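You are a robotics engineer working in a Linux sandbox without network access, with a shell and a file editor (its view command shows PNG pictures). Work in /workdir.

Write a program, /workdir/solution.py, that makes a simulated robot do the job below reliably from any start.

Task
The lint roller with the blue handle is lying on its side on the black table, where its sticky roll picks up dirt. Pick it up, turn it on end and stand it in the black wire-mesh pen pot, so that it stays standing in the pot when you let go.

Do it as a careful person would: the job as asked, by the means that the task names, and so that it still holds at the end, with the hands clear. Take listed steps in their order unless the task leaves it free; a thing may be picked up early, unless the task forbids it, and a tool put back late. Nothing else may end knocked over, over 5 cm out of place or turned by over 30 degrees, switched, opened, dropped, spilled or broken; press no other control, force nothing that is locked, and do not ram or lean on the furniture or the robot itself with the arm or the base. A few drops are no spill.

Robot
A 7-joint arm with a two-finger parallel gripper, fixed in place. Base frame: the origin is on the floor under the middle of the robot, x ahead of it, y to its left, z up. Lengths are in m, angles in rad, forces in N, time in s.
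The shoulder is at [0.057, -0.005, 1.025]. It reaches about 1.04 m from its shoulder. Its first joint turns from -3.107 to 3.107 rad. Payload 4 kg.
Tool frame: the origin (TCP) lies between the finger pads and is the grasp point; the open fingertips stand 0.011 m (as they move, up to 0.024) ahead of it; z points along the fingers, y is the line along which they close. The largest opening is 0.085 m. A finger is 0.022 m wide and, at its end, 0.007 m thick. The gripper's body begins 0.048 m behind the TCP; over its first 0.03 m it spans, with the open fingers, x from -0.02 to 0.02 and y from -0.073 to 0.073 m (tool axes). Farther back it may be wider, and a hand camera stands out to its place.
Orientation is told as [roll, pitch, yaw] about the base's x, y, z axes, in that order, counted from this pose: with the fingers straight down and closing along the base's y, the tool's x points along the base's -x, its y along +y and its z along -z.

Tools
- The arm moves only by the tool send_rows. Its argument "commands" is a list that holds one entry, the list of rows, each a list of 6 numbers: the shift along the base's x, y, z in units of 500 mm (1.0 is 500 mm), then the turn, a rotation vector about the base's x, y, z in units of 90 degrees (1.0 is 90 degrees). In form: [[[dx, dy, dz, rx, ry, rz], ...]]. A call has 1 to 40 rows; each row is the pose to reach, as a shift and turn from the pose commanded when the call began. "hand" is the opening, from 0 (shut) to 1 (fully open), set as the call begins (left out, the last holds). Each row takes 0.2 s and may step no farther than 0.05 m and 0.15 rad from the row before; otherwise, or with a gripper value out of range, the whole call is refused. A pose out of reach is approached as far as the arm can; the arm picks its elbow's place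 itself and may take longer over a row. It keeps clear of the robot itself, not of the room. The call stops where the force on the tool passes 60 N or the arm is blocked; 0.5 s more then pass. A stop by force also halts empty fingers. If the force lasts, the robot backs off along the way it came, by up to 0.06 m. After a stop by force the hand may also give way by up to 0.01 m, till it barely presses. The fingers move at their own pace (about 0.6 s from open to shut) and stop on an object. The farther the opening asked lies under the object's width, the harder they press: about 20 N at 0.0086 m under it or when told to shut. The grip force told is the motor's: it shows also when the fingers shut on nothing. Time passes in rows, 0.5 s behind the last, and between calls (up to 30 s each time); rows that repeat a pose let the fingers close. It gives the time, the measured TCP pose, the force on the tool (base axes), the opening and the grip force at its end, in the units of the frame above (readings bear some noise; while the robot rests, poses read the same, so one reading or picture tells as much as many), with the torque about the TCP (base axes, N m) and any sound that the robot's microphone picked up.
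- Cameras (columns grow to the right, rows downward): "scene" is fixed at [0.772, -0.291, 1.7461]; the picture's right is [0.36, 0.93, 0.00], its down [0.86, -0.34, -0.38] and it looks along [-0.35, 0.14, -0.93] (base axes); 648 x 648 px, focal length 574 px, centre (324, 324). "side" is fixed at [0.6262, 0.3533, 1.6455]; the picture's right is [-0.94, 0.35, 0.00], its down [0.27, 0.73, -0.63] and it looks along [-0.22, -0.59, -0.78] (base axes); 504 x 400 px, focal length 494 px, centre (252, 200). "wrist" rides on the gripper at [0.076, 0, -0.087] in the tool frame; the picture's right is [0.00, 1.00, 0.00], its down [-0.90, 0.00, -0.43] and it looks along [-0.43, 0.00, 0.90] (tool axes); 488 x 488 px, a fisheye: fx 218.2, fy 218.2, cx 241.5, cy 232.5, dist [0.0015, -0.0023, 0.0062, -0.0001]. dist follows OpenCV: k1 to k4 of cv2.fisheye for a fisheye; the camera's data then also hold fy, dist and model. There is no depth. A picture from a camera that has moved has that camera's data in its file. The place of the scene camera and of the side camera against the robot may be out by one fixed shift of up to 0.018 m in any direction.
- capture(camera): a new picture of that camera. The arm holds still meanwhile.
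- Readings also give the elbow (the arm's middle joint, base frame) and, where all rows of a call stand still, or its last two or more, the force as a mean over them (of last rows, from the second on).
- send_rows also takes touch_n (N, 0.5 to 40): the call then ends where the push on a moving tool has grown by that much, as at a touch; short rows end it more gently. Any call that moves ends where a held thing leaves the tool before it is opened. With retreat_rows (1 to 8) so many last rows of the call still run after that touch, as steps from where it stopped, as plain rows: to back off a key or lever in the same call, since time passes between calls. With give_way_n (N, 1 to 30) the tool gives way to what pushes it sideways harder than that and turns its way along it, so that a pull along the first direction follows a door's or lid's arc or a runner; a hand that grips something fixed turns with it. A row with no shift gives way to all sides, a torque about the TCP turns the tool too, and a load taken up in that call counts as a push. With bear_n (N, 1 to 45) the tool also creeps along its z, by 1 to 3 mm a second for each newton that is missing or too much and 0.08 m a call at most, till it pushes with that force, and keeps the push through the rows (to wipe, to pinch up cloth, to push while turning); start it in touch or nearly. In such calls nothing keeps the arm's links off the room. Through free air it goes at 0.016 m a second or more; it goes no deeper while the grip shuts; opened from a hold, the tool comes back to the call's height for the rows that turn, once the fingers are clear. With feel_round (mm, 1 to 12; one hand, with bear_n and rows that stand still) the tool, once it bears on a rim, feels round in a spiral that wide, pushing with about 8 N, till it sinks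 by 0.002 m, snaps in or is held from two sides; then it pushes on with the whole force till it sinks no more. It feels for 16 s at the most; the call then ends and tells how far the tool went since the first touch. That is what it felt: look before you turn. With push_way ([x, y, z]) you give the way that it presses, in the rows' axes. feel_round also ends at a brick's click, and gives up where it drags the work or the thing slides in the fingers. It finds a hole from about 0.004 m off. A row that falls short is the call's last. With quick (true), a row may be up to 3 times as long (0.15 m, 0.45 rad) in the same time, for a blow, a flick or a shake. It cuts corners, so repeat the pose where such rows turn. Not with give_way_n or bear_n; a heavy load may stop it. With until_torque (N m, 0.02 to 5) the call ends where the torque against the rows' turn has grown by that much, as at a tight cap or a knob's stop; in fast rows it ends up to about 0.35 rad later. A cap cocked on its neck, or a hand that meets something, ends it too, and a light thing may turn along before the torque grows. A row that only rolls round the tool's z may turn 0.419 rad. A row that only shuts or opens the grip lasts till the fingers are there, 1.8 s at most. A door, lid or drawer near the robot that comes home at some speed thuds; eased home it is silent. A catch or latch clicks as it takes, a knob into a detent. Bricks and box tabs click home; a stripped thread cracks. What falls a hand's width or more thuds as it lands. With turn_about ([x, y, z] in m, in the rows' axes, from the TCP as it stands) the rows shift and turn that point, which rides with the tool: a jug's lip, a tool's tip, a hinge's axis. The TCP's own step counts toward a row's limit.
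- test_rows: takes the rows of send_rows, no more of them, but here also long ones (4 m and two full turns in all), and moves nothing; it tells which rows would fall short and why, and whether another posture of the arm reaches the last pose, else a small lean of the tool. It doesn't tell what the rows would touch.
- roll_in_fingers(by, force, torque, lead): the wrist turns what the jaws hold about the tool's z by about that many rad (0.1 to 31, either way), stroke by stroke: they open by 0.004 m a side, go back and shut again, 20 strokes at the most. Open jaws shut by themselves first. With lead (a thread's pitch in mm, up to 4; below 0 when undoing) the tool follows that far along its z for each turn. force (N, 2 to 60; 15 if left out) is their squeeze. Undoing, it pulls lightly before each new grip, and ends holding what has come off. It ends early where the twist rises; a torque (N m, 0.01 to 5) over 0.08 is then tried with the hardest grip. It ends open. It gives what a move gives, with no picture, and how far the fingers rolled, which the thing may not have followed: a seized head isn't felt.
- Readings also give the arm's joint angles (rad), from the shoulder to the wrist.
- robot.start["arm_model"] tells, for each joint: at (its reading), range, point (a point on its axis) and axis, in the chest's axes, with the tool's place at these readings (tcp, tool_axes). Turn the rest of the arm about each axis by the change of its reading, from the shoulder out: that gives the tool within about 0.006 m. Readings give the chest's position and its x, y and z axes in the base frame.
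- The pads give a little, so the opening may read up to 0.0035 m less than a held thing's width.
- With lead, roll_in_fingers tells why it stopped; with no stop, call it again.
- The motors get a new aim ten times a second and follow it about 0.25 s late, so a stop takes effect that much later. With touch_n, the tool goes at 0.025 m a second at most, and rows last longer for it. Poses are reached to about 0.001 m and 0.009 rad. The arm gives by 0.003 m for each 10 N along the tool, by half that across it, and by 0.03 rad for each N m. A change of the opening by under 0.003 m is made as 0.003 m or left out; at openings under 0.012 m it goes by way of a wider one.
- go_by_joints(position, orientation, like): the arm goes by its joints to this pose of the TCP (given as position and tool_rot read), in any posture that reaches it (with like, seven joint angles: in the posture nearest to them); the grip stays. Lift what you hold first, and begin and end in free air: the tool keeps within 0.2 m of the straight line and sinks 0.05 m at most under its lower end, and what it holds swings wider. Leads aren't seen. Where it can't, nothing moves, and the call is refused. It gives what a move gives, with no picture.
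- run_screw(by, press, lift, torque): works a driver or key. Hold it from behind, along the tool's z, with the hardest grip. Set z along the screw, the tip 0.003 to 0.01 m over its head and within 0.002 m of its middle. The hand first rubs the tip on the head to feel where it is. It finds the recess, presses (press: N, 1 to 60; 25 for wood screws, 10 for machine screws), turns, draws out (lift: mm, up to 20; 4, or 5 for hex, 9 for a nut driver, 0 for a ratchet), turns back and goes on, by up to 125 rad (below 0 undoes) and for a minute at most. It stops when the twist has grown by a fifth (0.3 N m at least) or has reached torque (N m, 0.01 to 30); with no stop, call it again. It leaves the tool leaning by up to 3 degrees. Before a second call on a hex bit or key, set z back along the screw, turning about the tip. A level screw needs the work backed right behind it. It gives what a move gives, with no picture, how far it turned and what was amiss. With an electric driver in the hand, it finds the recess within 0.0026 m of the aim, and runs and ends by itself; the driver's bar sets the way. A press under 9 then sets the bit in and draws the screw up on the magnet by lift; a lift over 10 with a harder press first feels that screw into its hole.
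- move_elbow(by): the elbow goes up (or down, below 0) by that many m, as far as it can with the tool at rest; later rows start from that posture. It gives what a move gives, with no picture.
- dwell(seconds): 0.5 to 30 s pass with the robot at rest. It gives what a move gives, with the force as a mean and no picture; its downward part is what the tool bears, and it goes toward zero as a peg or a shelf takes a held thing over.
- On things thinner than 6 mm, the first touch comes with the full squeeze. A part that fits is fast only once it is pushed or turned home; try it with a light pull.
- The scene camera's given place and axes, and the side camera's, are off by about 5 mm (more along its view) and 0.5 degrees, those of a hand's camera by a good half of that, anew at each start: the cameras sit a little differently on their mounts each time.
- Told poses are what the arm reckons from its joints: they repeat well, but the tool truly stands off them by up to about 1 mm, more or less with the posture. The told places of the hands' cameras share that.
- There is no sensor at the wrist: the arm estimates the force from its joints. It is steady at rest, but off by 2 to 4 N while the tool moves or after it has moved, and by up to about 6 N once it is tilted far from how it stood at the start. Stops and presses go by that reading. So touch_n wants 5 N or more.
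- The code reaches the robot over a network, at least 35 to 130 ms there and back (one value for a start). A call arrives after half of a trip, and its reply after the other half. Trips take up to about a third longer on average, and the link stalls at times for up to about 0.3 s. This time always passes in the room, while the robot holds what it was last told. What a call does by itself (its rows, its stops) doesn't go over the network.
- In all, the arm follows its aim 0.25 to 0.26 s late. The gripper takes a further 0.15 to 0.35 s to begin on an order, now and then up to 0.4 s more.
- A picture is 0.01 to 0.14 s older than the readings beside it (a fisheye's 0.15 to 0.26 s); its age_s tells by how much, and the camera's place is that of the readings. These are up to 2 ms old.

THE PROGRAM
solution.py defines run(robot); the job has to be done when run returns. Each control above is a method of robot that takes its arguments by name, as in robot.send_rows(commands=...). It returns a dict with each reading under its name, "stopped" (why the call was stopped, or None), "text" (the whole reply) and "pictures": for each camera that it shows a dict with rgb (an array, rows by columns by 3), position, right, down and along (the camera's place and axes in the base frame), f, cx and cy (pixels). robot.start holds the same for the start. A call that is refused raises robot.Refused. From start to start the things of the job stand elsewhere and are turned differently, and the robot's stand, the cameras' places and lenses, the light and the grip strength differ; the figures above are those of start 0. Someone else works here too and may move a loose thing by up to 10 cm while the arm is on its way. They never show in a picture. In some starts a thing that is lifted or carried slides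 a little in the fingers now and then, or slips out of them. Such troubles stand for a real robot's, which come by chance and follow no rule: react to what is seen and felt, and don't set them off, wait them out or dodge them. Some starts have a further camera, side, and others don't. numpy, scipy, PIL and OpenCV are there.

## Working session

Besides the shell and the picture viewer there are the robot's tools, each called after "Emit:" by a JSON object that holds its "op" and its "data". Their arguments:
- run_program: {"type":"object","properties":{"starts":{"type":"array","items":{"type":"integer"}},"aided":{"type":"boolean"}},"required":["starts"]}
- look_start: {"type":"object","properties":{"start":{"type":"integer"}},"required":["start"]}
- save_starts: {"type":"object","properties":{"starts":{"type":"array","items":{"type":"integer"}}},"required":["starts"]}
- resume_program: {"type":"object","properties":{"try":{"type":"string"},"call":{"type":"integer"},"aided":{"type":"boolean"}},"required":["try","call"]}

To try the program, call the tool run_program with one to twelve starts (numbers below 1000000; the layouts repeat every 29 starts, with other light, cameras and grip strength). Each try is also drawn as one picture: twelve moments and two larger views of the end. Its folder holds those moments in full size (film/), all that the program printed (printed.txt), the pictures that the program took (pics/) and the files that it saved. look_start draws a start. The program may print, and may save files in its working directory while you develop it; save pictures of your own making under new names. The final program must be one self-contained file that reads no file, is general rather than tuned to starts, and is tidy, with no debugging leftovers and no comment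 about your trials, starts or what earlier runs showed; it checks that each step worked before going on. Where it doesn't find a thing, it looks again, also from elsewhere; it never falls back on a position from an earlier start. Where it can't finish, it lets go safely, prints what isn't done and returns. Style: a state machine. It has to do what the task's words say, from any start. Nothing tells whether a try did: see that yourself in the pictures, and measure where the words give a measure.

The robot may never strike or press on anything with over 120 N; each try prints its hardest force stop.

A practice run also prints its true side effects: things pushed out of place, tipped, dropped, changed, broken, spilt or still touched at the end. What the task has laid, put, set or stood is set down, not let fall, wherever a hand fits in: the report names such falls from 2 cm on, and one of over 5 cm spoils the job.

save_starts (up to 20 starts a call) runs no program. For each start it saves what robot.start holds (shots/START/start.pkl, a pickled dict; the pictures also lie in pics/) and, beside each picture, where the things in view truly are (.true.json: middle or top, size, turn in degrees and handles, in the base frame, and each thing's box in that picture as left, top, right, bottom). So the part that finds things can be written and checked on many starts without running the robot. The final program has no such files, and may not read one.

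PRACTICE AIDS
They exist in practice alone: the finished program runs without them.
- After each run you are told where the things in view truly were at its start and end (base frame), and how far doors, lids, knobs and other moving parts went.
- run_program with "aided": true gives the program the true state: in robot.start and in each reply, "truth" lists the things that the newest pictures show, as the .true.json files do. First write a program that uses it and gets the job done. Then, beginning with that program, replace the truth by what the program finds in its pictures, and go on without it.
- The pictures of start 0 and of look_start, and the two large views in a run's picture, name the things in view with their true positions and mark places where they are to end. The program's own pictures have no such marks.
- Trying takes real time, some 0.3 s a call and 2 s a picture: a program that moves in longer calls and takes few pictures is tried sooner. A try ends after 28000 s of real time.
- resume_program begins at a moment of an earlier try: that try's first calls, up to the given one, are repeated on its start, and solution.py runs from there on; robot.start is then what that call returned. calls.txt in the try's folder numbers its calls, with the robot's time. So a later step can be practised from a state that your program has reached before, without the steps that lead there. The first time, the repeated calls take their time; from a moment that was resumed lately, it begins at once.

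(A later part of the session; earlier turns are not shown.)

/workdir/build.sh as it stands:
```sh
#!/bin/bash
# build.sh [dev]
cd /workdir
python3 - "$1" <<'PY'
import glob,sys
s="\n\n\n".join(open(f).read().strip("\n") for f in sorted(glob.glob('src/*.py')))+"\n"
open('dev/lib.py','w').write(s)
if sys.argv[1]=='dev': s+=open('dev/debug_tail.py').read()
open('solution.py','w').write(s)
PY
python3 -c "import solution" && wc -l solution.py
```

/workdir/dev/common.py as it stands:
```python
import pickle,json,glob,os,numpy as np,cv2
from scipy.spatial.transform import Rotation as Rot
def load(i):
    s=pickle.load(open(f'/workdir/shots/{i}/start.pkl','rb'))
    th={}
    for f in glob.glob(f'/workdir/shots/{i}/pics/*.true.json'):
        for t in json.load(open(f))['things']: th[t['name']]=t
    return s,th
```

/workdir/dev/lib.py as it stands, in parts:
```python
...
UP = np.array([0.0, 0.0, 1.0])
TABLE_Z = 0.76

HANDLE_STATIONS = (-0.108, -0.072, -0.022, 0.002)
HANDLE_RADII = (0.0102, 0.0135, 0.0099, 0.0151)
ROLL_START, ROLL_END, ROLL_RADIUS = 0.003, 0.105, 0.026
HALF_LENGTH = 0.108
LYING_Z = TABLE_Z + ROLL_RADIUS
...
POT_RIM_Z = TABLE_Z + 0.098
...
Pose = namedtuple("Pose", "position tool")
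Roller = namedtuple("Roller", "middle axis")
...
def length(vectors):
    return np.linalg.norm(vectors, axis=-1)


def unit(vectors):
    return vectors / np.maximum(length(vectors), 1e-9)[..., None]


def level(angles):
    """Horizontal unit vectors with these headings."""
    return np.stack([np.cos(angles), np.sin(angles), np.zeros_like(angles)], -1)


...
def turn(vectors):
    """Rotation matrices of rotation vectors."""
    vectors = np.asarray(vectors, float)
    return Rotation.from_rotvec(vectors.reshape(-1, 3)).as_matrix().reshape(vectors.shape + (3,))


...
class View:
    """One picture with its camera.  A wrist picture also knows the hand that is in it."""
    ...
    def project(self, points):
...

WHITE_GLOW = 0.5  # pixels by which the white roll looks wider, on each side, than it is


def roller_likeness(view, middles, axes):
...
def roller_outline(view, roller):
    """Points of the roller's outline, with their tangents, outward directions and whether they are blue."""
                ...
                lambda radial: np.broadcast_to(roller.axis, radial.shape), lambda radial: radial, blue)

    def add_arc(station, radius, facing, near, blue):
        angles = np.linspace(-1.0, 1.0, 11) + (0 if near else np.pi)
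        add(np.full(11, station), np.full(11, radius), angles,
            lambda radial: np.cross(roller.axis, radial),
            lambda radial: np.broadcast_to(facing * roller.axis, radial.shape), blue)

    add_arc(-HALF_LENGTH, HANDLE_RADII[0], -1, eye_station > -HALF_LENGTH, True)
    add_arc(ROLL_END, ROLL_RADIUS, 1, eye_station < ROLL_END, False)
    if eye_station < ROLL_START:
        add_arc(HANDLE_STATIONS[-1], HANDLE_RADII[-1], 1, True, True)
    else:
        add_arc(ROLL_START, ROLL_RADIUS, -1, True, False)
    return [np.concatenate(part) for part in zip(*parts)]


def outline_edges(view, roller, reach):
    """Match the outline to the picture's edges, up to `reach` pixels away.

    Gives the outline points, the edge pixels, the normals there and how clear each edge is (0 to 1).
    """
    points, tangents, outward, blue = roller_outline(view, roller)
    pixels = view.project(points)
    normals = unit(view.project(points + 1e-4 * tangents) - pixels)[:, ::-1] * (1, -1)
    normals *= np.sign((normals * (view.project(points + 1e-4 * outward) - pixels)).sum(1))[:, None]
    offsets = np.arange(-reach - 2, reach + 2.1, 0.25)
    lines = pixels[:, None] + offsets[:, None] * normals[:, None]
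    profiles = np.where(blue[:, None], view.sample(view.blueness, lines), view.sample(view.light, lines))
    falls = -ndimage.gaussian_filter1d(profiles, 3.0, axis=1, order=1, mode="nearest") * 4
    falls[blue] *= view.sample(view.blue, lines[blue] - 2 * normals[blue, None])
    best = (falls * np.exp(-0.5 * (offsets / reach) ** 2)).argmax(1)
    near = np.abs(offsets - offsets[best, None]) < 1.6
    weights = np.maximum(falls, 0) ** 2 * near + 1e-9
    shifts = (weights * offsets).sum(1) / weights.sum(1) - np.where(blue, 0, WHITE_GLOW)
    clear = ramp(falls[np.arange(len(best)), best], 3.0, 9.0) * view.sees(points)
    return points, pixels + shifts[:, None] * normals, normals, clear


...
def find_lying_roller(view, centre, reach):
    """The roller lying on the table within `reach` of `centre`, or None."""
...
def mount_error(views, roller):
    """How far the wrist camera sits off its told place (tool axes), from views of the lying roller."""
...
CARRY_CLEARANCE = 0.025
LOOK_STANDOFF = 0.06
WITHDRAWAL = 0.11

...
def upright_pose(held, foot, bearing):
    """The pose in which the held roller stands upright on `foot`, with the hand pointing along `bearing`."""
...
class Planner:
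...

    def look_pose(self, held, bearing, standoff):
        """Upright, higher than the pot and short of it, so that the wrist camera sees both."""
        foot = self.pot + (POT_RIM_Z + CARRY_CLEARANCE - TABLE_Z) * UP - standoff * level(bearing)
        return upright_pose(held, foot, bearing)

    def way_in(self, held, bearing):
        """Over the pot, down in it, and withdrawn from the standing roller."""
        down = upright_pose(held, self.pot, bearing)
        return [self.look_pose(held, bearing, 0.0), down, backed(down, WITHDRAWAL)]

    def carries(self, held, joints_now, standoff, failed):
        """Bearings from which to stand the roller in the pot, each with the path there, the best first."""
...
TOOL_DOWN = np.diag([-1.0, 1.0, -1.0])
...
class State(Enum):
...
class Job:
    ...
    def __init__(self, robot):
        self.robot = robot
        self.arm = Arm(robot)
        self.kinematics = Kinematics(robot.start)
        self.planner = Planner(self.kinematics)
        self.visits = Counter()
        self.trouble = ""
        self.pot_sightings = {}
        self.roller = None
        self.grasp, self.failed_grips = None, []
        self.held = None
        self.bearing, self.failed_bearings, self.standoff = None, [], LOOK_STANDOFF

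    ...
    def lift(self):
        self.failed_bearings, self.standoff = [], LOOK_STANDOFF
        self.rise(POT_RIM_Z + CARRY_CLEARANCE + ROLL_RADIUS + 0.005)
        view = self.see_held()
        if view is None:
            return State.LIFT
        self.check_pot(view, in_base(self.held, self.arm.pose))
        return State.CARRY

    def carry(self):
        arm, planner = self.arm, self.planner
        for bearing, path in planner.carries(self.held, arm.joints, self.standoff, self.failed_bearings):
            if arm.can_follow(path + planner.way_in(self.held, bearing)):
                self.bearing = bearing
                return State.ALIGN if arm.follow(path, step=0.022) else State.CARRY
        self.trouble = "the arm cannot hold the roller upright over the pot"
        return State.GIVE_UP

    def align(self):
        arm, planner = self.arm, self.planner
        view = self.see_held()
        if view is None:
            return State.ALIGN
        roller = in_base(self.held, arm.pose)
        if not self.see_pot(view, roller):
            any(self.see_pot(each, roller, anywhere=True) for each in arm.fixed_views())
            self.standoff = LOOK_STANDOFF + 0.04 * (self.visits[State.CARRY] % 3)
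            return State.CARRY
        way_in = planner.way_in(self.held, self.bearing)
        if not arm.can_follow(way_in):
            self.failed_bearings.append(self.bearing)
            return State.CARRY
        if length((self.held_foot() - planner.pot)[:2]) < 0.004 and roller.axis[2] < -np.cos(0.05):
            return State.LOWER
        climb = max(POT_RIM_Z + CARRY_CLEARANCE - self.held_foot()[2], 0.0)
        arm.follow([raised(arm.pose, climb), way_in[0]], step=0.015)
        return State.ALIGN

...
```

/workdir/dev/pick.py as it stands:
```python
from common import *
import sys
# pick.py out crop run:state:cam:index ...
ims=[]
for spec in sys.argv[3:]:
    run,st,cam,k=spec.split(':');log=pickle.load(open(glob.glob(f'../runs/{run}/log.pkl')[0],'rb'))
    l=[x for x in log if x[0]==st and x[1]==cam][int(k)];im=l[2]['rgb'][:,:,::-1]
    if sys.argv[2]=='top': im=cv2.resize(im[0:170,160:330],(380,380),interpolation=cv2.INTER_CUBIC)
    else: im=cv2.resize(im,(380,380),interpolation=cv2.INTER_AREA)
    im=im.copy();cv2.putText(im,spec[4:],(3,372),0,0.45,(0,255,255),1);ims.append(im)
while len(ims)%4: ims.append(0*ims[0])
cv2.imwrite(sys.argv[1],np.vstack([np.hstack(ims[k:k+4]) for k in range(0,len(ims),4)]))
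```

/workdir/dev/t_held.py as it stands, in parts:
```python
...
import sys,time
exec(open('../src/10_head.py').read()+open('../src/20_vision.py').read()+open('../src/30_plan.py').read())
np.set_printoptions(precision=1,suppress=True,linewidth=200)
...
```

View /workdir/v/c.png

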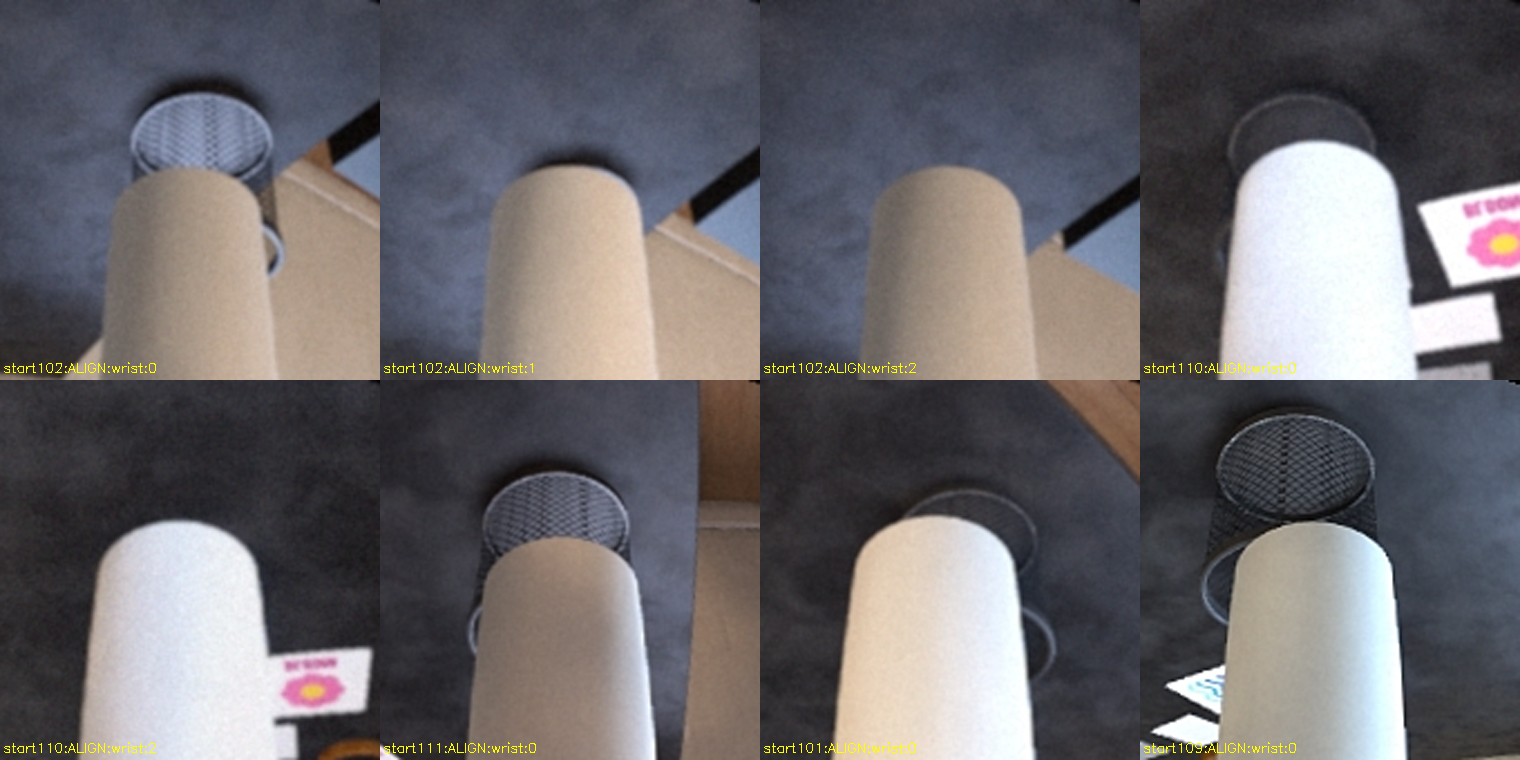

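```bash
cd /workdir/dev && cat > calib2.py <<'EOF'
from common import *
import sys,time
from scipy.optimize import least_squares
from scipy.sparse import lil_matrix
exec(open('lib.py').read())
np.set_printoptions(precision=2,suppress=True,linewidth=200)
runs=sorted(glob.glob('../runs/00[67]_*'))
data=[]
for k,run in enumerate(runs):
  seen=set();cnt=Counter()
  for tag,cam,p,last,truth,x in pickle.load(open(f'{run}/log.pkl','rb')):
    th={t['name']:t for t in truth}
    if cam!='wrist' or tag in('LOWER','VERIFY','SURVEY') or 'sticky roll' not in th or 'lint roller' not in th: continue
    cnt[tag]+=1
    if cnt[tag]>{'ALIGN':1,'INSPECT':2}.get(tag,4): continue
    hand=Pose(np.array(last['position']),Rot.from_euler('xyz',last['tool_rot']).as_matrix()@TOOL_DOWN)
    v=View(cam,p,hand,last['grip_width']);v.p0=v.position.copy();v.a0=v.axes.copy()
    data.append((k,v,Roller(np.array(th['lint roller']['centre']),unit(np.array(th['sticky roll']['axis']))),tag))
base=np.array([0.026,0.003,0.105,0.002,0.0151,0.0099,0.0135,-0.108,0.0102])
WHITE_GLOW=0
NS=12
def setup(x,only=None):
    global ROLL_RADIUS,ROLL_START,ROLL_END,HANDLE_STATIONS,HANDLE_RADII,HALF_LENGTH
    s=base+x[:9]*1e-3
    ROLL_RADIUS,ROLL_START,ROLL_END=s[:3];HANDLE_STATIONS=(s[7],-0.072,-0.022,s[3]);HANDLE_RADII=(s[8],s[6],s[5],s[4]);HALF_LENGTH=-s[7]
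    for k,v,r,tag in data:
        m=x[NS+6*k:NS+6+6*k]
        v.position=v.p0+v.hand.tool@m[:3]*1e-3;v.axes=v.a0@turn(v.hand.tool@np.radians(m[3:])).T
x=np.zeros(NS+6*len(runs))
own=np.concatenate([np.full(117,d[0]) for d in data])
sp=np.zeros((len(own)+len(x),len(x)),bool);sp[:len(own),:NS]=1;sp[len(own):]=np.eye(len(x))
for k in range(len(runs)): sp[:len(own)][own==k,NS+6*k:NS+6+6*k]=1
for reach in(14,10,7,5,4,3):
    setup(x);ms=[outline_edges(v,r,reach) for k,v,r,_ in data]
    def res(x):
        setup(x);o=[]
        for (k,v,r,_),(p,e,n,c) in zip(data,ms):
            pts,_,_,blue=roller_outline(v,r)
            o.append((((v.project(pts)-e)*n).sum(1)+np.where(blue,x[9],x[10]))*c)
        return np.concatenate(o+[x[:NS]*(10 if reach>7 else 0.5),x[NS:]*np.tile([.3,.3,.3,4,4,4],len(runs))])
    x=least_squares(res,x,loss='cauchy',f_scale=0.3*reach,max_nfev=10,jac_sparsity=sp).x
    print(reach,'shape',base*1000+x[:9],'glow blue, white',x[9:11])
M=x[NS:].reshape(-1,6)
for r,m in zip(runs,M): print(r[8:],m,[l.strip() for l in open(r+'/trace.txt') if 'mount' in l])
print(M.mean(0),M.std(0))
pickle.dump(dict(zip([r[8:] for r in runs],M)),open('mounts.pkl','wb'))
EOF
time python3 calib2.py
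```

```text
14 shape [  25.88    3.12  104.12    2.83   15.08    9.72   13.62 -106.97    9.95] glow blue, white [-0.35 -0.1 ]
10 shape [  25.79    3.21  103.73    2.94   15.03    9.66   13.63 -106.53    9.94] glow blue, white [-0.27  0.07]
7 shape [  25.73    3.31  103.53    2.92   14.97    9.62   13.6  -106.32    9.95] glow blue, white [-0.22  0.14]
5 shape [  25.7     3.39  103.44    2.88   14.93    9.6    13.58 -106.18    9.97] glow blue, white [-0.17  0.17]
4 shape [  25.65    3.47  103.38    2.85   14.89    9.57   13.54 -106.06    9.98] glow blue, white [-0.13  0.23]
3 shape [  25.64    3.54  103.36    2.82   14.87    9.56   13.52 -105.99   10.  ] glow blue, white [-0.11  0.23]
006_start14 [-0.26  0.78 -0.79 -0.11 -0.19  0.19] ['mount_error [ 0.1  2.1 -8.6]']
006_start2 [ 0.19  0.71 -1.22  0.02 -0.41  0.07] ['mount_error [ -0.2  -0.1 -10. ]']
006_start4 [ 0.48 -0.09 -0.12  0.28  0.49 -0.17] ['mount_error [ 4.  -1.8 -7.7]']
007_start100 [-0.3  -0.95  0.83 -0.02 -0.17 -0.  ] ['mount_error [ 0.7 -0.7 -3.4]']
007_start101 [-0.84  0.11  0.48 -0.09 -0.37  0.1 ] ['mount_error [-3.3  2.6 -2.9]']
007_start102 [ 0.52 -0.53 -0.84  0.68 -0.03  0.57] ['mount_error [  4.3  -2.4 -13.9]']
007_start103 [-0.01  0.65  0.88 -0.22 -0.55 -0.43] ['mount_error [-0.8  1.7 -1.1]']
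007_start104 [-0.34 -1.62  0.76  0.7   0.04  0.02] ['mount_error [ 0.7 -3.2 -2.4]']
007_start105 [-0.16 -0.59 -0.29  0.15  0.21 -0.21] ['mount_error [ 2.8 -1.1 -6. ]']
007_start106 [-0.38 -2.57  0.28  0.49 -0.2  -0.14] ['mount_error [-0.7 -4.7 -4.9]']
007_start107 [ 0.34 -0.48  0.41 -0.02  0.21 -0.02] ['mount_error [ 1.9 -0.4 -4.6]']
007_start108 [ 1.42 -0.66 -1.25 -0.01  0.42 -0.06] ['mount_error [ 5.1 -0.7 -9. ]']
007_start109 [ 0.67  1.37 -0.06 -0.34  0.65  0.21] ['mount_error [ 3.6  2.1 -6.7]']
007_start110 [-1.04  0.44  0.24 -0.14 -0.73 -0.28] ['mount_error [-3.2  1.4 -3.8]']
007_start111 [-0.01 -0.46 -2.27  0.03 -0.06 -0.02] ['mount_error [  3.2   0.8 -10.4]']
[ 0.02 -0.26 -0.2   0.09 -0.04 -0.01] [0.6  0.97 0.88 0.3  0.38 0.23]
real	0m48.618s
user	0m52.304s
sys	0m0.443s
```

```bash
cd /workdir/dev && python3 - <<'EOF'
s=open('calib2.py').read()
old=s[s.index("    x=least_squares("):s.index("    print(reach,'shape'")]
new='''    for it in range(4):
        r0=res(x);J=np.zeros((len(r0),len(x)));n=len(own)
        for j in range(NS):
            d=np.zeros(len(x));d[j]=0.01;J[:,j]=(res(x+d)-r0)/0.01
        for j in range(6):
            d=np.zeros(len(x));d[NS+j::6]=0.01;g=(res(x+d)-r0)/0.01
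            for k in range(len(runs)):
                J[:n][own==k,NS+6*k+j]=g[:n][own==k];J[n+NS+6*k+j,NS+6*k+j]=g[n+NS+6*k+j]
        w=1/(1+(r0/(0.3*reach))**2);w[n:]=1
        x=x-np.linalg.solve(J.T@(w[:,None]*J),J.T@(w*r0))
'''
open('calib2.py','w').write(s.replace(old,new))
EOF
time python3 calib2.py
```

```text
14 shape [  26.56    3.28  104.88    2.53   15.13    9.78   13.74 -107.3    10.13] glow blue, white [-0.15 -0.16]
10 shape [  26.52    3.25  104.89    2.55   15.29    9.73   13.72 -107.29   10.26] glow blue, white [-0.13 -0.15]
7 shape [  26.34    3.7   104.41    2.66   15.22    9.7    13.67 -106.73   10.36] glow blue, white [-0.12 -0.08]
5 shape [  26.31    3.71  104.35    2.69   15.17    9.71   13.66 -106.66   10.3 ] glow blue, white [-0.12 -0.07]
4 shape [  26.29    3.71  104.32    2.7    15.16    9.71   13.65 -106.63   10.3 ] glow blue, white [-0.11 -0.07]
3 shape [  26.27    3.71  104.28    2.71   15.15    9.71   13.64 -106.59   10.29] glow blue, white [-0.1  -0.06]
006_start14 [-1.32  1.73 -4.88  0.12  0.2   0.3 ] ['mount_error [ 0.1  2.1 -8.6]']
006_start2 [ 0.3   1.24 -4.99  0.17 -0.23  0.1 ] ['mount_error [ -0.2  -0.1 -10. ]']
006_start4 [ 2.32 -0.14 -2.41  0.26  0.22 -0.21] ['mount_error [ 4.  -1.8 -7.7]']
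007_start100 [-0.55 -2.18  0.58 -0.38 -0.   -0.15] ['mount_error [ 0.7 -0.7 -3.4]']
007_start101 [-2.43 -0.24  1.93 -0.09 -0.   -0.03] ['mount_error [-3.3  2.6 -2.9]']
007_start102 [ 4.11 -2.08 -9.15  0.1  -0.14  0.49] ['mount_error [  4.3  -2.4 -13.9]']
007_start103 [ 2.88  0.86  3.38 -0.09 -1.15 -0.48] ['mount_error [-0.8  1.7 -1.1]']
007_start104 [-0.75 -3.94  1.28 -0.06  0.23 -0.13] ['mount_error [ 0.7 -3.2 -2.4]']
007_start105 [-0.21 -1.07 -2.43  0.03  0.33 -0.25] ['mount_error [ 2.8 -1.1 -6. ]']
007_start106 [-0.41 -3.7  -0.57  0.11 -0.1  -0.16] ['mount_error [-0.7 -4.7 -4.9]']
007_start107 [ 1.22 -0.76 -0.48 -0.11  0.09 -0.04] ['mount_error [ 1.9 -0.4 -4.6]']
007_start108 [ 3.78 -0.86 -5.11 -0.02  0.08 -0.12] ['mount_error [ 5.1 -0.7 -9. ]']
007_start109 [ 2.41  3.9  -1.61  0.54  0.32  0.35] ['mount_error [ 3.6  2.1 -6.7]']
007_start110 [-3.22  1.1  -0.84  0.03 -0.11 -0.24] ['mount_error [-3.2  1.4 -3.8]']
007_start111 [ 1.61 -0.95 -6.23 -0.13 -0.18 -0.15] ['mount_error [  3.2   0.8 -10.4]']
[ 0.65 -0.47 -2.1   0.03 -0.03 -0.05] [2.12 2.   3.3  0.2  0.35 0.25]
real	0m21.921s
user	0m23.011s
sys	0m0.520s
```

```bash
cd /workdir && python3 - <<'EOF'
p='src/10_head.py';s=open(p).read()
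s=s.replace("HANDLE_STATIONS = (-0.108, -0.072, -0.022, 0.002)","HANDLE_STATIONS = (-0.1068, -0.072, -0.022, 0.0027)").replace("(0.0102, 0.0135, 0.0099, 0.0151)","(0.0103, 0.0137, 0.0097, 0.0152)")
s=s.replace("0.003, 0.105, 0.026\n","0.003, 0.1045, 0.0263\n")
open(p,'w').write(s)
p='src/20_vision.py';s=open(p).read()
s=s.replace(" - np.where(blue, 0, WHITE_GLOW)","").replace("WHITE_GLOW = 0.5  # pixels by which the white roll looks wider, on each side, than it is\n\n","")
s=s.replace("add_arc(-HALF_LENGTH, HANDLE_RADII[0], -1, eye_station > -HALF_LENGTH, True)","add_arc(HANDLE_STATIONS[0], HANDLE_RADII[0], -1, eye_station > HANDLE_STATIONS[0], True)")
open(p,'w').write(s)

p='src/30_plan.py';s=open(p).read()
s=s.replace("LOOK_STANDOFF = 0.06\n","""# Where to hold the upright roller to see the pot: how far short of it, and how far aside.
LOOK_OFFSETS = ((0.0, 0.0), (0.04, 0.085), (0.04, -0.085), (0.0, 0.0), (0.12, 0.11), (0.12, -0.11))
""")
old=s[s.index("    def look_pose"):s.index("    def way_in")]
new='''    def look_pose(self, held, bearing, offset=(0.0, 0.0)):
        """Upright and higher than the pot, where the wrist camera sees both."""
        beside = offset[1] * level(bearing + np.pi / 2) - offset[0] * level(bearing)
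        return upright_pose(held, self.pot + (POT_RIM_Z + CARRY_CLEARANCE - TABLE_Z) * UP + beside, bearing)

'''
s=s.replace(old,new).replace("self.look_pose(held, bearing, 0.0)","self.look_pose(held, bearing)").replace("standoff","offset")
open(p,'w').write(s)

p='src/50_job.py';s=open(p).read()
s=s.replace("self.bearing, self.failed_bearings, self.standoff = None, [], LOOK_STANDOFF","self.bearing, self.failed_bearings = None, []\n        self.blind_looks = 0")
s=s.replace("self.failed_bearings, self.standoff = [], LOOK_STANDOFF","self.failed_bearings, self.blind_looks = [], 0")
s=s.replace("""        for bearing, path in planner.carries(self.held, arm.joints, self.standoff, self.failed_bearings):""","""        offset = LOOK_OFFSETS[self.blind_looks % len(LOOK_OFFSETS)]
        for bearing, path in planner.carries(self.held, arm.joints, offset, self.failed_bearings):""")
s=s.replace("            self.standoff = LOOK_STANDOFF + 0.04 * (self.visits[State.CARRY] % 3)\n","            self.blind_looks += 1\n")
open(p,'w').write(s)
EOF
./build.sh dev && cd dev && cat > t_mount.py <<'EOF'
from common import *
import sys
exec(open('lib.py').read())
np.set_printoptions(precision=1,suppress=True,linewidth=200)
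M=pickle.load(open('mounts.pkl','rb'));E=[];G=[]
for run,m in M.items():
    log=[l for l in pickle.load(open(f'../runs/{run}/log.pkl','rb')) if l[1]=='wrist']
    def mk(l,d=np.zeros(3)):
        hand=Pose(np.array(l[3]['position']),Rot.from_euler('xyz',l[3]['tool_rot']).as_matrix()@TOOL_DOWN)
        v=View('wrist',l[2],hand,l[3]['grip_width']);v.position+=hand.tool@d;return v
    vs=[mk(l) for l in log[:2]];th={t['name']:t for t in log[0][4]}
    r=find_lying_roller(vs[0],np.array(th['lint roller']['centre']),0.2)
    d=mount_error(vs,r);E.append(1000*d-m[:3])
    l=[l for l in log if l[0]=='TAKE'][0];th={t['name']:t for t in l[4]};c=np.array(th['lint roller']['centre'])
    e=[1000*(find_lying_roller(mk(l,dd),c,0.1).middle-c)[:2] for dd in(0*d,d)];G.append([length(x) for x in e])
    print(run,1000*d,E[-1],e)
print(np.mean(E,0),np.std(E,0),np.mean(G,0),np.max(G,0))
EOF
python3 t_mount.py
```

```text
1277 solution.py
006_start14 [-0.7  2.1 -5.9] [ 0.6  0.3 -1. ] [array([1.6, 1.7]), array([ 0.4, -1.2])]
006_start2 [-1.  -0.1 -7.1] [-1.3 -1.3 -2.1] [array([0.4, 1.1]), array([-0.2,  1.9])]
006_start4 [ 3.4 -1.9 -6.1] [ 1.1 -1.8 -3.7] [array([ 1. , -2.5]), array([-1.2, -1.4])]
007_start100 [-0.1 -0.8 -0.8] [ 0.5  1.4 -1.4] [array([ 0.7, -0.2]), array([0. , 0.2])]
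007_start101 [-4.   2.6 -0.2] [-1.6  2.8 -2.2] [array([1.6, 0.5]), array([-1.2, -3.6])]
007_start102 [  3.4  -2.4 -10.9] [-0.7 -0.3 -1.7] [array([ 2.9, -2. ]), array([ 0.3, -1.1])]
007_start103 [-1.6  1.7  1.6] [-4.5  0.8 -1.8] [array([0.9, 3.7]), array([-0.8,  2.1])]
007_start104 [-0.1 -3.1  0.2] [ 0.6  0.8 -1. ] [array([-3.7,  0.7]), array([-0.6,  0.7])]
007_start105 [ 1.9 -1.2 -3.3] [ 2.1 -0.1 -0.9] [array([ 1.4, -0.5]), array([0.6, 1. ])]
007_start106 [-1.5 -4.6 -2.2] [-1.1 -0.9 -1.7] [array([ 2. , -3.4]), array([-2. , -0.4])]
007_start107 [ 1.  -0.4 -1.7] [-0.2  0.3 -1.2] [array([-1.7,  1. ]), array([-0.9,  0.6])]
007_start108 [ 4.3 -0.7 -6.4] [ 0.5  0.2 -1.3] [array([-3. ,  2.1]), array([0.4, 0.2])]
007_start109 [ 2.7  2.2 -3.8] [ 0.3 -1.7 -2.2] [array([3. , 2.1]), array([-0.1,  1.6])]
007_start110 [-4.   1.4 -0.9] [-0.8  0.3 -0. ] [array([3.3, 2.2]), array([-0.5, -0.6])]
007_start111 [ 2.3  0.7 -7.6] [ 0.6  1.6 -1.4] [array([4.5, 1. ]), array([-1. ,  2.5])]
[-0.2  0.2 -1.6] [1.5 1.2 0.8] [2.9 1.5] [4.6 3.8]
```

Emit:
{"op": "run_program", "data": {"starts": [102,110,111,112,113,114,115,116,117,119,121,122], "aided": true}}

```text
start 102: the program ran to its end; ended at 70 s after 38 calls; force stops 0; side effects: none; picture: runs/008_start102/film.png
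truly, at the start (base frame, m): lint roller middle [0.715, 0.214, 0.786], turned 75.0 degrees; pen pot middle [0.263, 0.228, 0.809], turned 70.0 degrees
truly, at the end (base frame, m): lint roller middle [0.263, 0.23, 0.872], turned -83.0 degrees; pen pot middle [0.263, 0.228, 0.809], turned 70.0 degrees; sticky roll middle [0.263, 0.23, 0.818], turned to -6.7 degrees (shut 0.0, open 360.0); wave transfer middle [0.565, 0.345, 0.76], its own corners [[0.52, 0.399, 0.76], [0.511, 0.299, 0.76], [0.611, 0.291, 0.76], [0.619, 0.39, 0.76]], 100% lying open
truly, parts that move: sticky roll turns from 0 (shut) to 360 (open) degrees: 0 at the start, -6.7 to 0 on the way, -6.7 at the end
Done: the lint roller stands in the pen pot.
surv appr insp insp appr insp take lift carr alig alig lowe rele veri t 70.0

start 110: the program ran to its end; ended at 64 s after 35 calls; force stops 0; side effects: none; picture: runs/008_start110/film.png
truly, at the start (base frame, m): lint roller middle [0.774, -0.059, 0.786], turned 18.0 degrees; pen pot middle [0.702, 0.212, 0.809], turned 95.0 degrees
truly, at the end (base frame, m): lint roller middle [0.701, 0.214, 0.872], turned -64.0 degrees; pen pot middle [0.702, 0.212, 0.809], turned 95.0 degrees; sticky roll middle [0.701, 0.214, 0.818], turned to 1.5 degrees (shut 0.0, open 360.0); wave transfer middle [0.815, 0.195, 0.76], its own corners [[0.77, 0.249, 0.76], [0.761, 0.149, 0.76], [0.86, 0.141, 0.76], [0.869, 0.24, 0.76]], 100% lying open; flower transfer middle [0.82, 0.32, 0.76], its own corners [[0.765, 0.364, 0.76], [0.776, 0.265, 0.76], [0.875, 0.275, 0.76], [0.865, 0.375, 0.76]], 100% lying open; blank fabric patch middle [0.935, 0.265, 0.761], its own corners [[0.892, 0.307, 0.761], [0.898, 0.217, 0.761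], [0.978, 0.223, 0.761], [0.972, 0.312, 0.761]], 100% lying open; blank photo plate middle [0.85, 0.47, 0.761], turned -87.0 degrees
truly, parts that move: sticky roll turns from 0 (shut) to 360 (open) degrees: 0 at the start, 0 to 1.5 on the way, 1.5 at the end
Done: the lint roller stands in the pen pot.
surv appr insp insp appr insp take lift carr alig alig lowe rele veri t 63.7

start 111: the program ran to its end; ended at 94 s after 52 calls; force stops 0; side effects: none; picture: runs/008_start111/film.png
truly, at the start (base frame, m): lint roller middle [0.604, 0.125, 0.786], turned 180.0 degrees; pen pot middle [0.432, 0.086, 0.809], turned 104.0 degrees
truly, at the end (base frame, m): lint roller middle [0.432, 0.089, 0.872], turned -125.0 degrees; pen pot middle [0.432, 0.086, 0.809], turned 104.0 degrees; sticky roll middle [0.432, 0.089, 0.818], turned to 4.5 degrees (shut 0.0, open 360.0); wave transfer middle [0.715, 0.195, 0.76], its own corners [[0.67, 0.249, 0.76], [0.661, 0.149, 0.76], [0.76, 0.141, 0.76], [0.769, 0.24, 0.76]], 100% lying open
truly, parts that move: sticky roll turns from 0 (shut) to 360 (open) degrees: 0 at the start, 0 to 9.9 on the way, 4.5 at the end
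Done: the lint roller stands in the pen pot.
surv appr insp insp appr insp take rela appr insp take lift carr alig lowe rele veri t 93.5

start 112: the program ran to its end; ended at 64 s after 32 calls; force stops 0; side effects: none; picture: runs/008_start112/film.png
truly, at the start (base frame, m): lint roller middle [0.739, 0.043, 0.786], turned 97.0 degrees; pen pot middle [0.51, 0.135, 0.809], turned -152.0 degrees
truly, at the end (base frame, m): lint roller middle [0.516, 0.146, 0.872], turned 0.0 degrees; pen pot middle [0.511, 0.137, 0.809], turned -151.0 degrees; sticky roll middle [0.516, 0.146, 0.818], turned to -8.3 degrees (shut 0.0, open 360.0); wave transfer middle [0.765, 0.145, 0.76], its own corners [[0.72, 0.199, 0.76], [0.711, 0.099, 0.76], [0.81, 0.091, 0.76], [0.819, 0.19, 0.76]], 100% lying open
truly, parts that move: sticky roll turns from 0 (shut) to 360 (open) degrees: 0 at the start, -11.4 to 0 on the way, -8.3 at the end
Done: the lint roller stands in the pen pot.
surv appr insp insp take lift carr alig alig lowe rele veri t 64.1

start 113: the program ran to its end; ended at 69 s after 39 calls; force stops 0; side effects: none; picture: runs/008_start113/film.png
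truly, at the start (base frame, m): lint roller middle [0.794, 0.065, 0.786], turned 3.0 degrees; pen pot middle [0.58, -0.113, 0.809], turned -15.0 degrees
truly, at the end (base frame, m): lint roller middle [0.58, -0.11, 0.872], turned 65.0 degrees; pen pot middle [0.58, -0.113, 0.809], turned -15.0 degrees; sticky roll middle [0.58, -0.11, 0.818], turned to -1.3 degrees (shut 0.0, open 360.0)
truly, parts that move: sticky roll turns from 0 (shut) to 360 (open) degrees: 0 at the start, -1.4 to 0 on the way, -1.3 at the end
Done: the lint roller stands in the pen pot.
surv appr insp insp appr insp take lift carr alig alig lowe rele veri t 69.0

start 114: the program ran to its end; ended at 119 s after 61 calls; force stops 0; side effects: none; picture: runs/008_start114/film.png
truly, at the start (base frame, m): lint roller middle [0.74, -0.182, 0.786], turned -89.0 degrees; pen pot middle [0.639, -0.092, 0.809], turned -167.0 degrees
truly, at the end (base frame, m): lint roller middle [0.74, -0.182, 0.786], turned -89.0 degrees; pen pot middle [0.639, -0.092, 0.809], turned -167.0 degrees; sticky roll middle [0.742, -0.236, 0.786], turned to 0.0 degrees (shut 0.0, open 360.0)
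truly, parts that move: sticky roll turns from 0 (shut) to 360 (open) degrees: 0 at the start, 0 to 0 on the way, 0 at the end
Not done: the lint roller is not seen standing in the pen pot (no success in finding the roller and the pot).
surv appr sear surv appr sear surv appr sear surv appr sear surv appr sear surv appr sear surv appr sear surv appr sear surv appr sear surv appr sear surv appr sear surv appr sear surv appr sear surv appr sear surv appr sear surv appr sear give t 118.6

start 115: the program ran to its end; ended at 101 s after 60 calls; force stops 0; side effects: none; picture: runs/008_start115/film.png
truly, at the start (base frame, m): lint roller middle [0.796, -0.184, 0.786], turned 136.0 degrees; pen pot middle [0.55, -0.031, 0.809], turned 133.0 degrees
truly, at the end (base frame, m): lint roller middle [0.551, -0.029, 0.872], turned -95.0 degrees; pen pot middle [0.55, -0.031, 0.809], turned 133.0 degrees; sticky roll middle [0.551, -0.029, 0.818], turned to -0.1 degrees (shut 0.0, open 360.0)
truly, parts that move: sticky roll turns from 0 (shut) to 360 (open) degrees: 0 at the start, -0.4 to 1.9 on the way, -0.1 at the end
Done: the lint roller stands in the pen pot.
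surv appr insp insp appr insp take rela appr insp take lift carr alig alig lowe rele veri t 100.4

start 116: the program ran to its end; ended at 67 s after 34 calls; force stops 0; side effects: none; picture: runs/008_start116/film.png
truly, at the start (base frame, m): lint roller middle [0.753, -0.159, 0.786], turned 52.0 degrees; pen pot middle [0.446, -0.014, 0.809], turned -127.0 degrees
truly, at the end (base frame, m): lint roller middle [0.445, -0.013, 0.872], turned 68.0 degrees; pen pot middle [0.446, -0.014, 0.809], turned -127.0 degrees; sticky roll middle [0.445, -0.013, 0.818], turned to -1.4 degrees (shut 0.0, open 360.0); wave transfer middle [0.765, 0.145, 0.76], its own corners [[0.72, 0.199, 0.76], [0.711, 0.1, 0.76], [0.81, 0.091, 0.76], [0.819, 0.19, 0.76]], 100% lying open
truly, parts that move: sticky roll turns from 0 (shut) to 360 (open) degrees: 0 at the start, -1.4 to 0 on the way, -1.4 at the end
Done: the lint roller stands in the pen pot.
surv appr insp insp appr insp take lift carr alig alig lowe rele veri t 66.9

start 117: the program ran to its end; ended at 56 s after 39 calls; force stops 0; side effects: none; picture: runs/008_start117/film.png
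truly, at the start (base frame, m): lint roller middle [-0.041, -0.753, 0.786], turned -167.0 degrees; pen pot middle [0.201, -0.471, 0.809], turned -50.0 degrees
truly, at the end (base frame, m): lint roller middle [0.204, -0.471, 0.872], turned 75.0 degrees; pen pot middle [0.201, -0.471, 0.809], turned -50.0 degrees; sticky roll middle [0.204, -0.471, 0.818], turned to 2.9 degrees (shut 0.0, open 360.0); wave transfer middle [0.195, -0.615, 0.76], its own corners [[0.249, -0.57, 0.76], [0.15, -0.561, 0.76], [0.141, -0.66, 0.76], [0.24, -0.669, 0.76]], 100% lying open; flower transfer middle [0.32, -0.62, 0.76], its own corners [[0.364, -0.565, 0.76], [0.265, -0.576, 0.76], [0.276, -0.675, 0.76], [0.375, -0.664, 0.76]], 100% lying open; blank fabric patch middle [0.265, -0.735, 0.761], its own corners [[0.307, -0.692, 0.761], [0.217, -0.698, 0.761], [0.223, -0.778, 0.761], [0.313, -0.772, 0.761]], 100% lying open
truly, parts that move: sticky roll turns from 0 (shut) to 360 (open) degrees: 0.1 at the start, 0.1 to 2.9 on the way, 2.9 at the end
Done: the lint roller stands in the pen pot.
surv appr insp insp appr insp take lift carr alig alig lowe rele veri t 55.7

start 119: the program ran to its end; ended at 88 s after 58 calls; force stops 0; side effects: none; picture: runs/008_start119/film.png
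truly, at the start (base frame, m): lint roller middle [0.718, 0.111, 0.786], turned 116.0 degrees; pen pot middle [0.299, 0.227, 0.809], turned -106.0 degrees; wave transfer middle [0.565, 0.345, 0.76], its own corners [[0.52, 0.399, 0.76], [0.511, 0.299, 0.76], [0.611, 0.291, 0.76], [0.619, 0.39, 0.76]], 100% lying open; flower transfer middle [0.57, 0.47, 0.76], its own corners [[0.515, 0.514, 0.76], [0.526, 0.415, 0.76], [0.625, 0.425, 0.76], [0.615, 0.525, 0.76]], 100% lying open; sticky roll middle [0.694, 0.159, 0.786], turned to 0.0 degrees (shut 0.0, open 360.0); blank fabric patch middle [0.685, 0.415, 0.761], its own corners [[0.642, 0.457, 0.761], [0.648, 0.367, 0.761], [0.728, 0.373, 0.761], [0.722, 0.463, 0.761]], 100% lying open
truly, at the end (base frame, m): lint roller middle [0.297, 0.23, 0.872], turned 38.0 degrees; pen pot middle [0.299, 0.227, 0.809], turned -106.0 degrees; sticky roll middle [0.297, 0.23, 0.818], turned to -18.4 degrees (shut 0.0, open 360.0); wave transfer middle [0.565, 0.345, 0.76], its own corners [[0.52, 0.399, 0.76], [0.511, 0.299, 0.76], [0.611, 0.291, 0.76], [0.619, 0.39, 0.76]], 100% lying open
truly, parts that move: sticky roll turns from 0 (shut) to 360 (open) degrees: 0 at the start, -18.4 to 0 on the way, -18.4 at the end
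Done: the lint roller stands in the pen pot.
surv appr insp insp appr insp take rela appr insp appr insp take lift carr alig alig lowe rele veri t 88.1

start 121: the program ran to its end; ended at 99 s after 51 calls; force stops 0; side effects: none; picture: runs/008_start121/film.png
truly, at the start (base frame, m): lint roller middle [0.894, 0.125, 0.786], turned -137.0 degrees; pen pot middle [0.641, -0.075, 0.809], turned -109.0 degrees
truly, at the end (base frame, m): lint roller middle [0.64, -0.075, 0.872], turned 41.0 degrees; pen pot middle [0.641, -0.075, 0.809], turned -109.0 degrees; sticky roll middle [0.64, -0.075, 0.818], turned to 2.7 degrees (shut 0.0, open 360.0)
truly, parts that move: sticky roll turns from 0 (shut) to 360 (open) degrees: 0 at the start, 0 to 3.8 on the way, 2.7 at the end
Done: the lint roller stands in the pen pot.
surv appr insp insp take rela appr insp take lift carr alig alig lowe rele veri t 99.1

start 122: the program ran to its end; ended at 69 s after 42 calls; force stops 0; side effects: none; picture: runs/008_start122/film.png
truly, at the start (base frame, m): lint roller middle [0.765, 0.021, 0.786], turned 74.0 degrees; pen pot middle [0.592, -0.138, 0.809], turned 115.0 degrees
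truly, at the end (base frame, m): lint roller middle [0.591, -0.139, 0.872], turned -131.0 degrees; pen pot middle [0.592, -0.138, 0.809], turned 115.0 degrees; sticky roll middle [0.591, -0.139, 0.818], turned to -15.3 degrees (shut 0.0, open 360.0); wave transfer middle [0.715, 0.145, 0.76], its own corners [[0.67, 0.199, 0.76], [0.661, 0.099, 0.76], [0.76, 0.091, 0.76], [0.769, 0.19, 0.76]], 100% lying open
truly, parts that move: sticky roll turns from 0 (shut) to 360 (open) degrees: 0 at the start, -15.4 to 0 on the way, -15.3 at the end
Done: the lint roller stands in the pen pot.
surv appr insp insp appr insp take lift lift carr alig alig lowe rele veri t 68.5
```

```bash
cd /workdir && echo 114; head -22 runs/008_start114/trace.txt | cut -c1-170; echo 112; sed -n '/^TAKE/,$p' runs/008_start112/trace.txt | cut -c1-170; echo 122; sed -n '/^TAKE/,/^CARRY/p' runs/008_start122/trace.txt | grep find_held; echo; for d in runs/008*; do echo $d $(sed -n '/^ALIGN/,/^RELEASE/p' $d/trace.txt | grep "find_pot wrist" | sed 's/.*wrist//; s/at \[[^]]*\]//; s/score//; s/ERR//' | tr -s ' \n' ' '); done; cd dev; python3 pick.py ../v/c.png full 008_start112:ALIGN:wrist:0 008_start112:ALIGN:wrist:1 008_start112:LOWER:wrist:0 008_start122:LIFT:wrist:0
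```

```text
114
SURVEY 
      find_lying_roller scene [ 0.751 -0.199  0.786] [ 0.03 -1.    0.  ]
      find_pot scene ok score 0.85 at [ 0.647 -0.109] ERR [  8.4 -17. ]
APPROACH 
SEARCH 
   #1 go_by_joints  {} t 8.6 p [ 0.665 -0.207  1.063] F [0.1, -0.8, -0.3] w 0.0853 0.2 q [-0.07  0.69  0.05  0.95  0.48  1.37 -1.35]  
SURVEY 
      find_lying_roller scene [ 0.751 -0.199  0.786] [ 0.031 -1.     0.   ] ERR [ 11.5 -17.3   0.3] ax 0.0
      find_pot scene ok score 0.76 at [ 0.647 -0.109] ERR [  8.4 -17. ]
APPROACH 
SEARCH 
   #5 go_by_joints  {} t 15.1 p [ 0.504 -0.447  1.063] F [0.8, -0.5, -0.5] w 0.0853 0.0 q [-0.56  0.62  0.01  1.06  0.49  1.28 -1.28]  
SURVEY 
      find_lying_roller scene [ 0.751 -0.199  0.786] [ 0.03 -1.    0.  ] ERR [ 11.5 -17.5   0.3] ax 0.0
      find_pot scene ok score 0.85 at [ 0.647 -0.109] ERR [  8.4 -17. ]
APPROACH 
SEARCH 
   #9 go_by_joints  {} t 22.2 p [0.655 0.026 1.064] F [1.1, -0.4, -0.4] w 0.0853 0.0 q [ 0.17  0.37  0.    1.47  0.33  0.86 -0.68]  
SURVEY 
      find_lying_roller scene [ 0.751 -0.199  0.786] [ 0.03 -1.    0.  ] ERR [ 11.5 -17.4   0.3] ax 0.0
      find_pot scene ok score 0.84 at [ 0.647 -0.109] ERR [  8.4 -17. ]
APPROACH 
112
TAKE lean 35 bank -25 face 1 pot 1
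   #8 send_rows 5 {'hand': 0.49411764705882355} t 17.2 p [ 0.704 -0.059  0.962] F [-1.1, -0.3, -1.3] w 0.0419 0.2 q [-0.44  0.86 -0.04  1.06 -0.73  1.3   2.47]  
   #9 send_rows 8 {} t 19.4 p [ 0.723 -0.026  0.831] F [-1.0, -0.3, 0.0] w 0.0419 0.0 q [-0.39  1.03 -0.07  1.16 -0.79  1.06  2.63]  
      find_lying_roller wrist [0.736 0.041 0.786] [-0.125  0.992  0.   ] ERR [-2.7 -1.9  0.3] ax 0.3
      find_pot wrist None score 0.20 at [0.578 0.057] ERR [ 68.1 -78. ]
      find_pot scene ok score 0.81 at [0.5   0.133] ERR [-10.4  -2. ]
   #12 send_rows 11 {'touch_n': 8} t 22.8 p [0.736 0.002 0.798] F [-2.2, 0.0, -0.3] w 0.0419 0.0 q [-0.35  1.09 -0.09  1.14 -0.8   0.99  2.63]  
   #13 send_rows 5 {'hand': 0.0} t 24.9 p [0.736 0.002 0.798] F [-2.1, -0.2, -0.2] w 0.022 43.0 q [-0.35  1.09 -0.09  1.14 -0.8   0.99  2.63]  
      find_held_roller station -38.6 lean 27.9 side 1.6 off -18.7 ERRfoot [-5.6 -1.4 12.4] ax 7.2
LIFT 
   #15 send_rows 9 {} t 27.8 p [0.736 0.002 0.915] F [-1.2, -0.5, -3.6] w 0.022 42.7 q [-0.34  0.93 -0.05  1.09 -0.76  1.16  2.47]  
      find_held_roller station -38.2 lean 22.6 side 1.8 off -22.8 ERRfoot [-9.  -1.3 22.4] ax 12.6
      find_pot wrist ok score 0.41 at [0.502 0.138] ERR [-8.4  3. ]
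CARRY 
   #18 send_rows 31 {} t 35.4 p [0.607 0.062 0.969] F [-2.4, 0.3, -1.1] w 0.022 42.6 q [-0.3   0.69  0.11  1.59 -1.09  1.29  0.97]  
   #19 send_rows 31 {} t 42.2 p [0.492 0.118 1.03 ] F [-2.3, 1.2, -2.7] w 0.0216 43.1 q [-0.24  0.44  0.24  2.09 -1.32  1.39 -0.59]  
ALIGN 
      find_held_roller station -36.5 lean 33.4 side 0.6 off -17.0 ERRfoot [-1.9 -4.3  0. ] ax 1.6
      find_pot wrist ok score 0.62 at [0.509 0.134] ERR [-0.9 -0.5]
   #22 send_rows 7 {} t 45.0 p [0.504 0.118 1.028] F [-1.3, 0.5, -1.4] w 0.0216 42.5 q [-0.14  0.37  0.26  1.99 -1.19  1.26 -0.83]  
ALIGN 
      find_held_roller station -36.5 lean 33.7 side 0.7 off -15.9 ERRfoot [-2.  -3.5  1.3] ax 1.1
      find_pot wrist ok score 0.55 at [0.509 0.135] ERR [-1.4 -0. ]
LOWER 
   #25 send_rows 26 {'touch_n': 5} t 51.5 p [0.503 0.121 0.916] F [-2.0, 0.0, -2.4] w 0.0212 43.1 q [-0.17  0.6   0.22  2.1  -1.36  1.15 -0.48]  
   #26 send_rows 15 {'touch_n': 5} t 54.8 p [0.503 0.12  0.908] F [-2.6, 0.7, -0.4] w 0.0212 42.3 q [-0.18  0.63  0.22  2.11 -1.38  1.15 -0.44] stopped in row 13: the for
      find_held_roller station -34.4 lean 37.4 side -0.3 off -16.6 ERRfoot [-1.4 -3.6  1.3] ax 1.0
      find_pot wrist ok score 0.38 at [0.508 0.145] ERR [-2.9  8. ]
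RELEASE 
   #28 send_rows 5 {'hand': 1.0} t 57.4 p [0.503 0.12  0.907] F [-3.1, 0.6, -1.1] w 0.0851 0.1 q [-0.18  0.63  0.22  2.1  -1.37  1.16 -0.45]  
   #29 send_rows 12 {} t 60.4 p [0.471 0.034 0.969] F [-1.8, 0.1, -1.1] w 0.0851 0.0 q [-0.35  0.5   0.32  2.04 -1.12  1.35 -0.56]  
   #30 send_rows 7 {} t 62.5 p [0.471 0.034 1.029] F [-2.7, -0.3, -2.0] w 0.0851 0.1 q [-0.33  0.38  0.33  1.97 -1.06  1.42 -0.74]  
VERIFY 
   #31 dwell  {} t 64.1 p [0.471 0.034 1.028] F [-2.7, -0.4, -2.0] w 0.0851 0.0 q [-0.33  0.38  0.33  1.97 -1.06  1.42 -0.74]  
      find_standing_roller wrist [0.517 0.151 0.871] [-0.027 -0.078 -0.997] ERR [ 1.4  5.4 -1.1] ax 4.8
      find_pot wrist ok score 0.64 at [0.51  0.139] ERR [-1.4  2.5]
122
      find_held_roller station -31.9 lean 35.7 side 0.3 off -2.4 ERRfoot [0.3 0.8 0.5] ax 0.8
      find_held_roller None
      find_held_roller station -39.1 lean 43.3 side 3.3 off -13.5 ERRfoot [ 8.1 10.3 18. ] ax 14.1

runs/008_start102 ok 0.52 [ 0.2 -1.1] ok 0.67 [0.7 0.9] ok 0.33 [0.2 1.4]
runs/008_start110 ok 0.47 [0.5 1.8] ok 0.38 [-0. 2.8] ok 0.31 [ 3.5 -2.2]
runs/008_start111 ok 0.52 [-0.4 1.6] None 0.23 [-0.9 3.1]
runs/008_start112 ok 0.62 [-0.9 -0.5] ok 0.55 [-1.4 -0. ] ok 0.38 [-2.9 8. ]
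runs/008_start113 ok 0.67 [-1. 1.5] ok 0.63 [-1. 2.] None 0.25 [7.5 6. ]
runs/008_start114
runs/008_start115 ok 0.55 [1.1 1.1] ok 0.47 [1.6 2.1] None 0.19 [ -0.9 -64.4]
runs/008_start116 ok 0.48 [-1.5 0.9] ok 0.49 [-1.5 0.9] ok 0.41 [-1. -1.6]
runs/008_start117 ok 0.56 [0.5 1.1] ok 0.51 [2. 1.1] ok 0.33 [4. 2.6]
runs/008_start119 ok 0.56 [0.5 0.5] ok 0.52 [0.5 0.5]
runs/008_start121 ok 0.57 [ 1.4 -0. ] ok 0.60 [ 0.9 -0.5] None 0.26 [11.4 8. ]
runs/008_start122 ok 0.47 [0.5 0.5] ok 0.54 [-0.5 -0. ] ok 0.55 [-0. -0.5]
```

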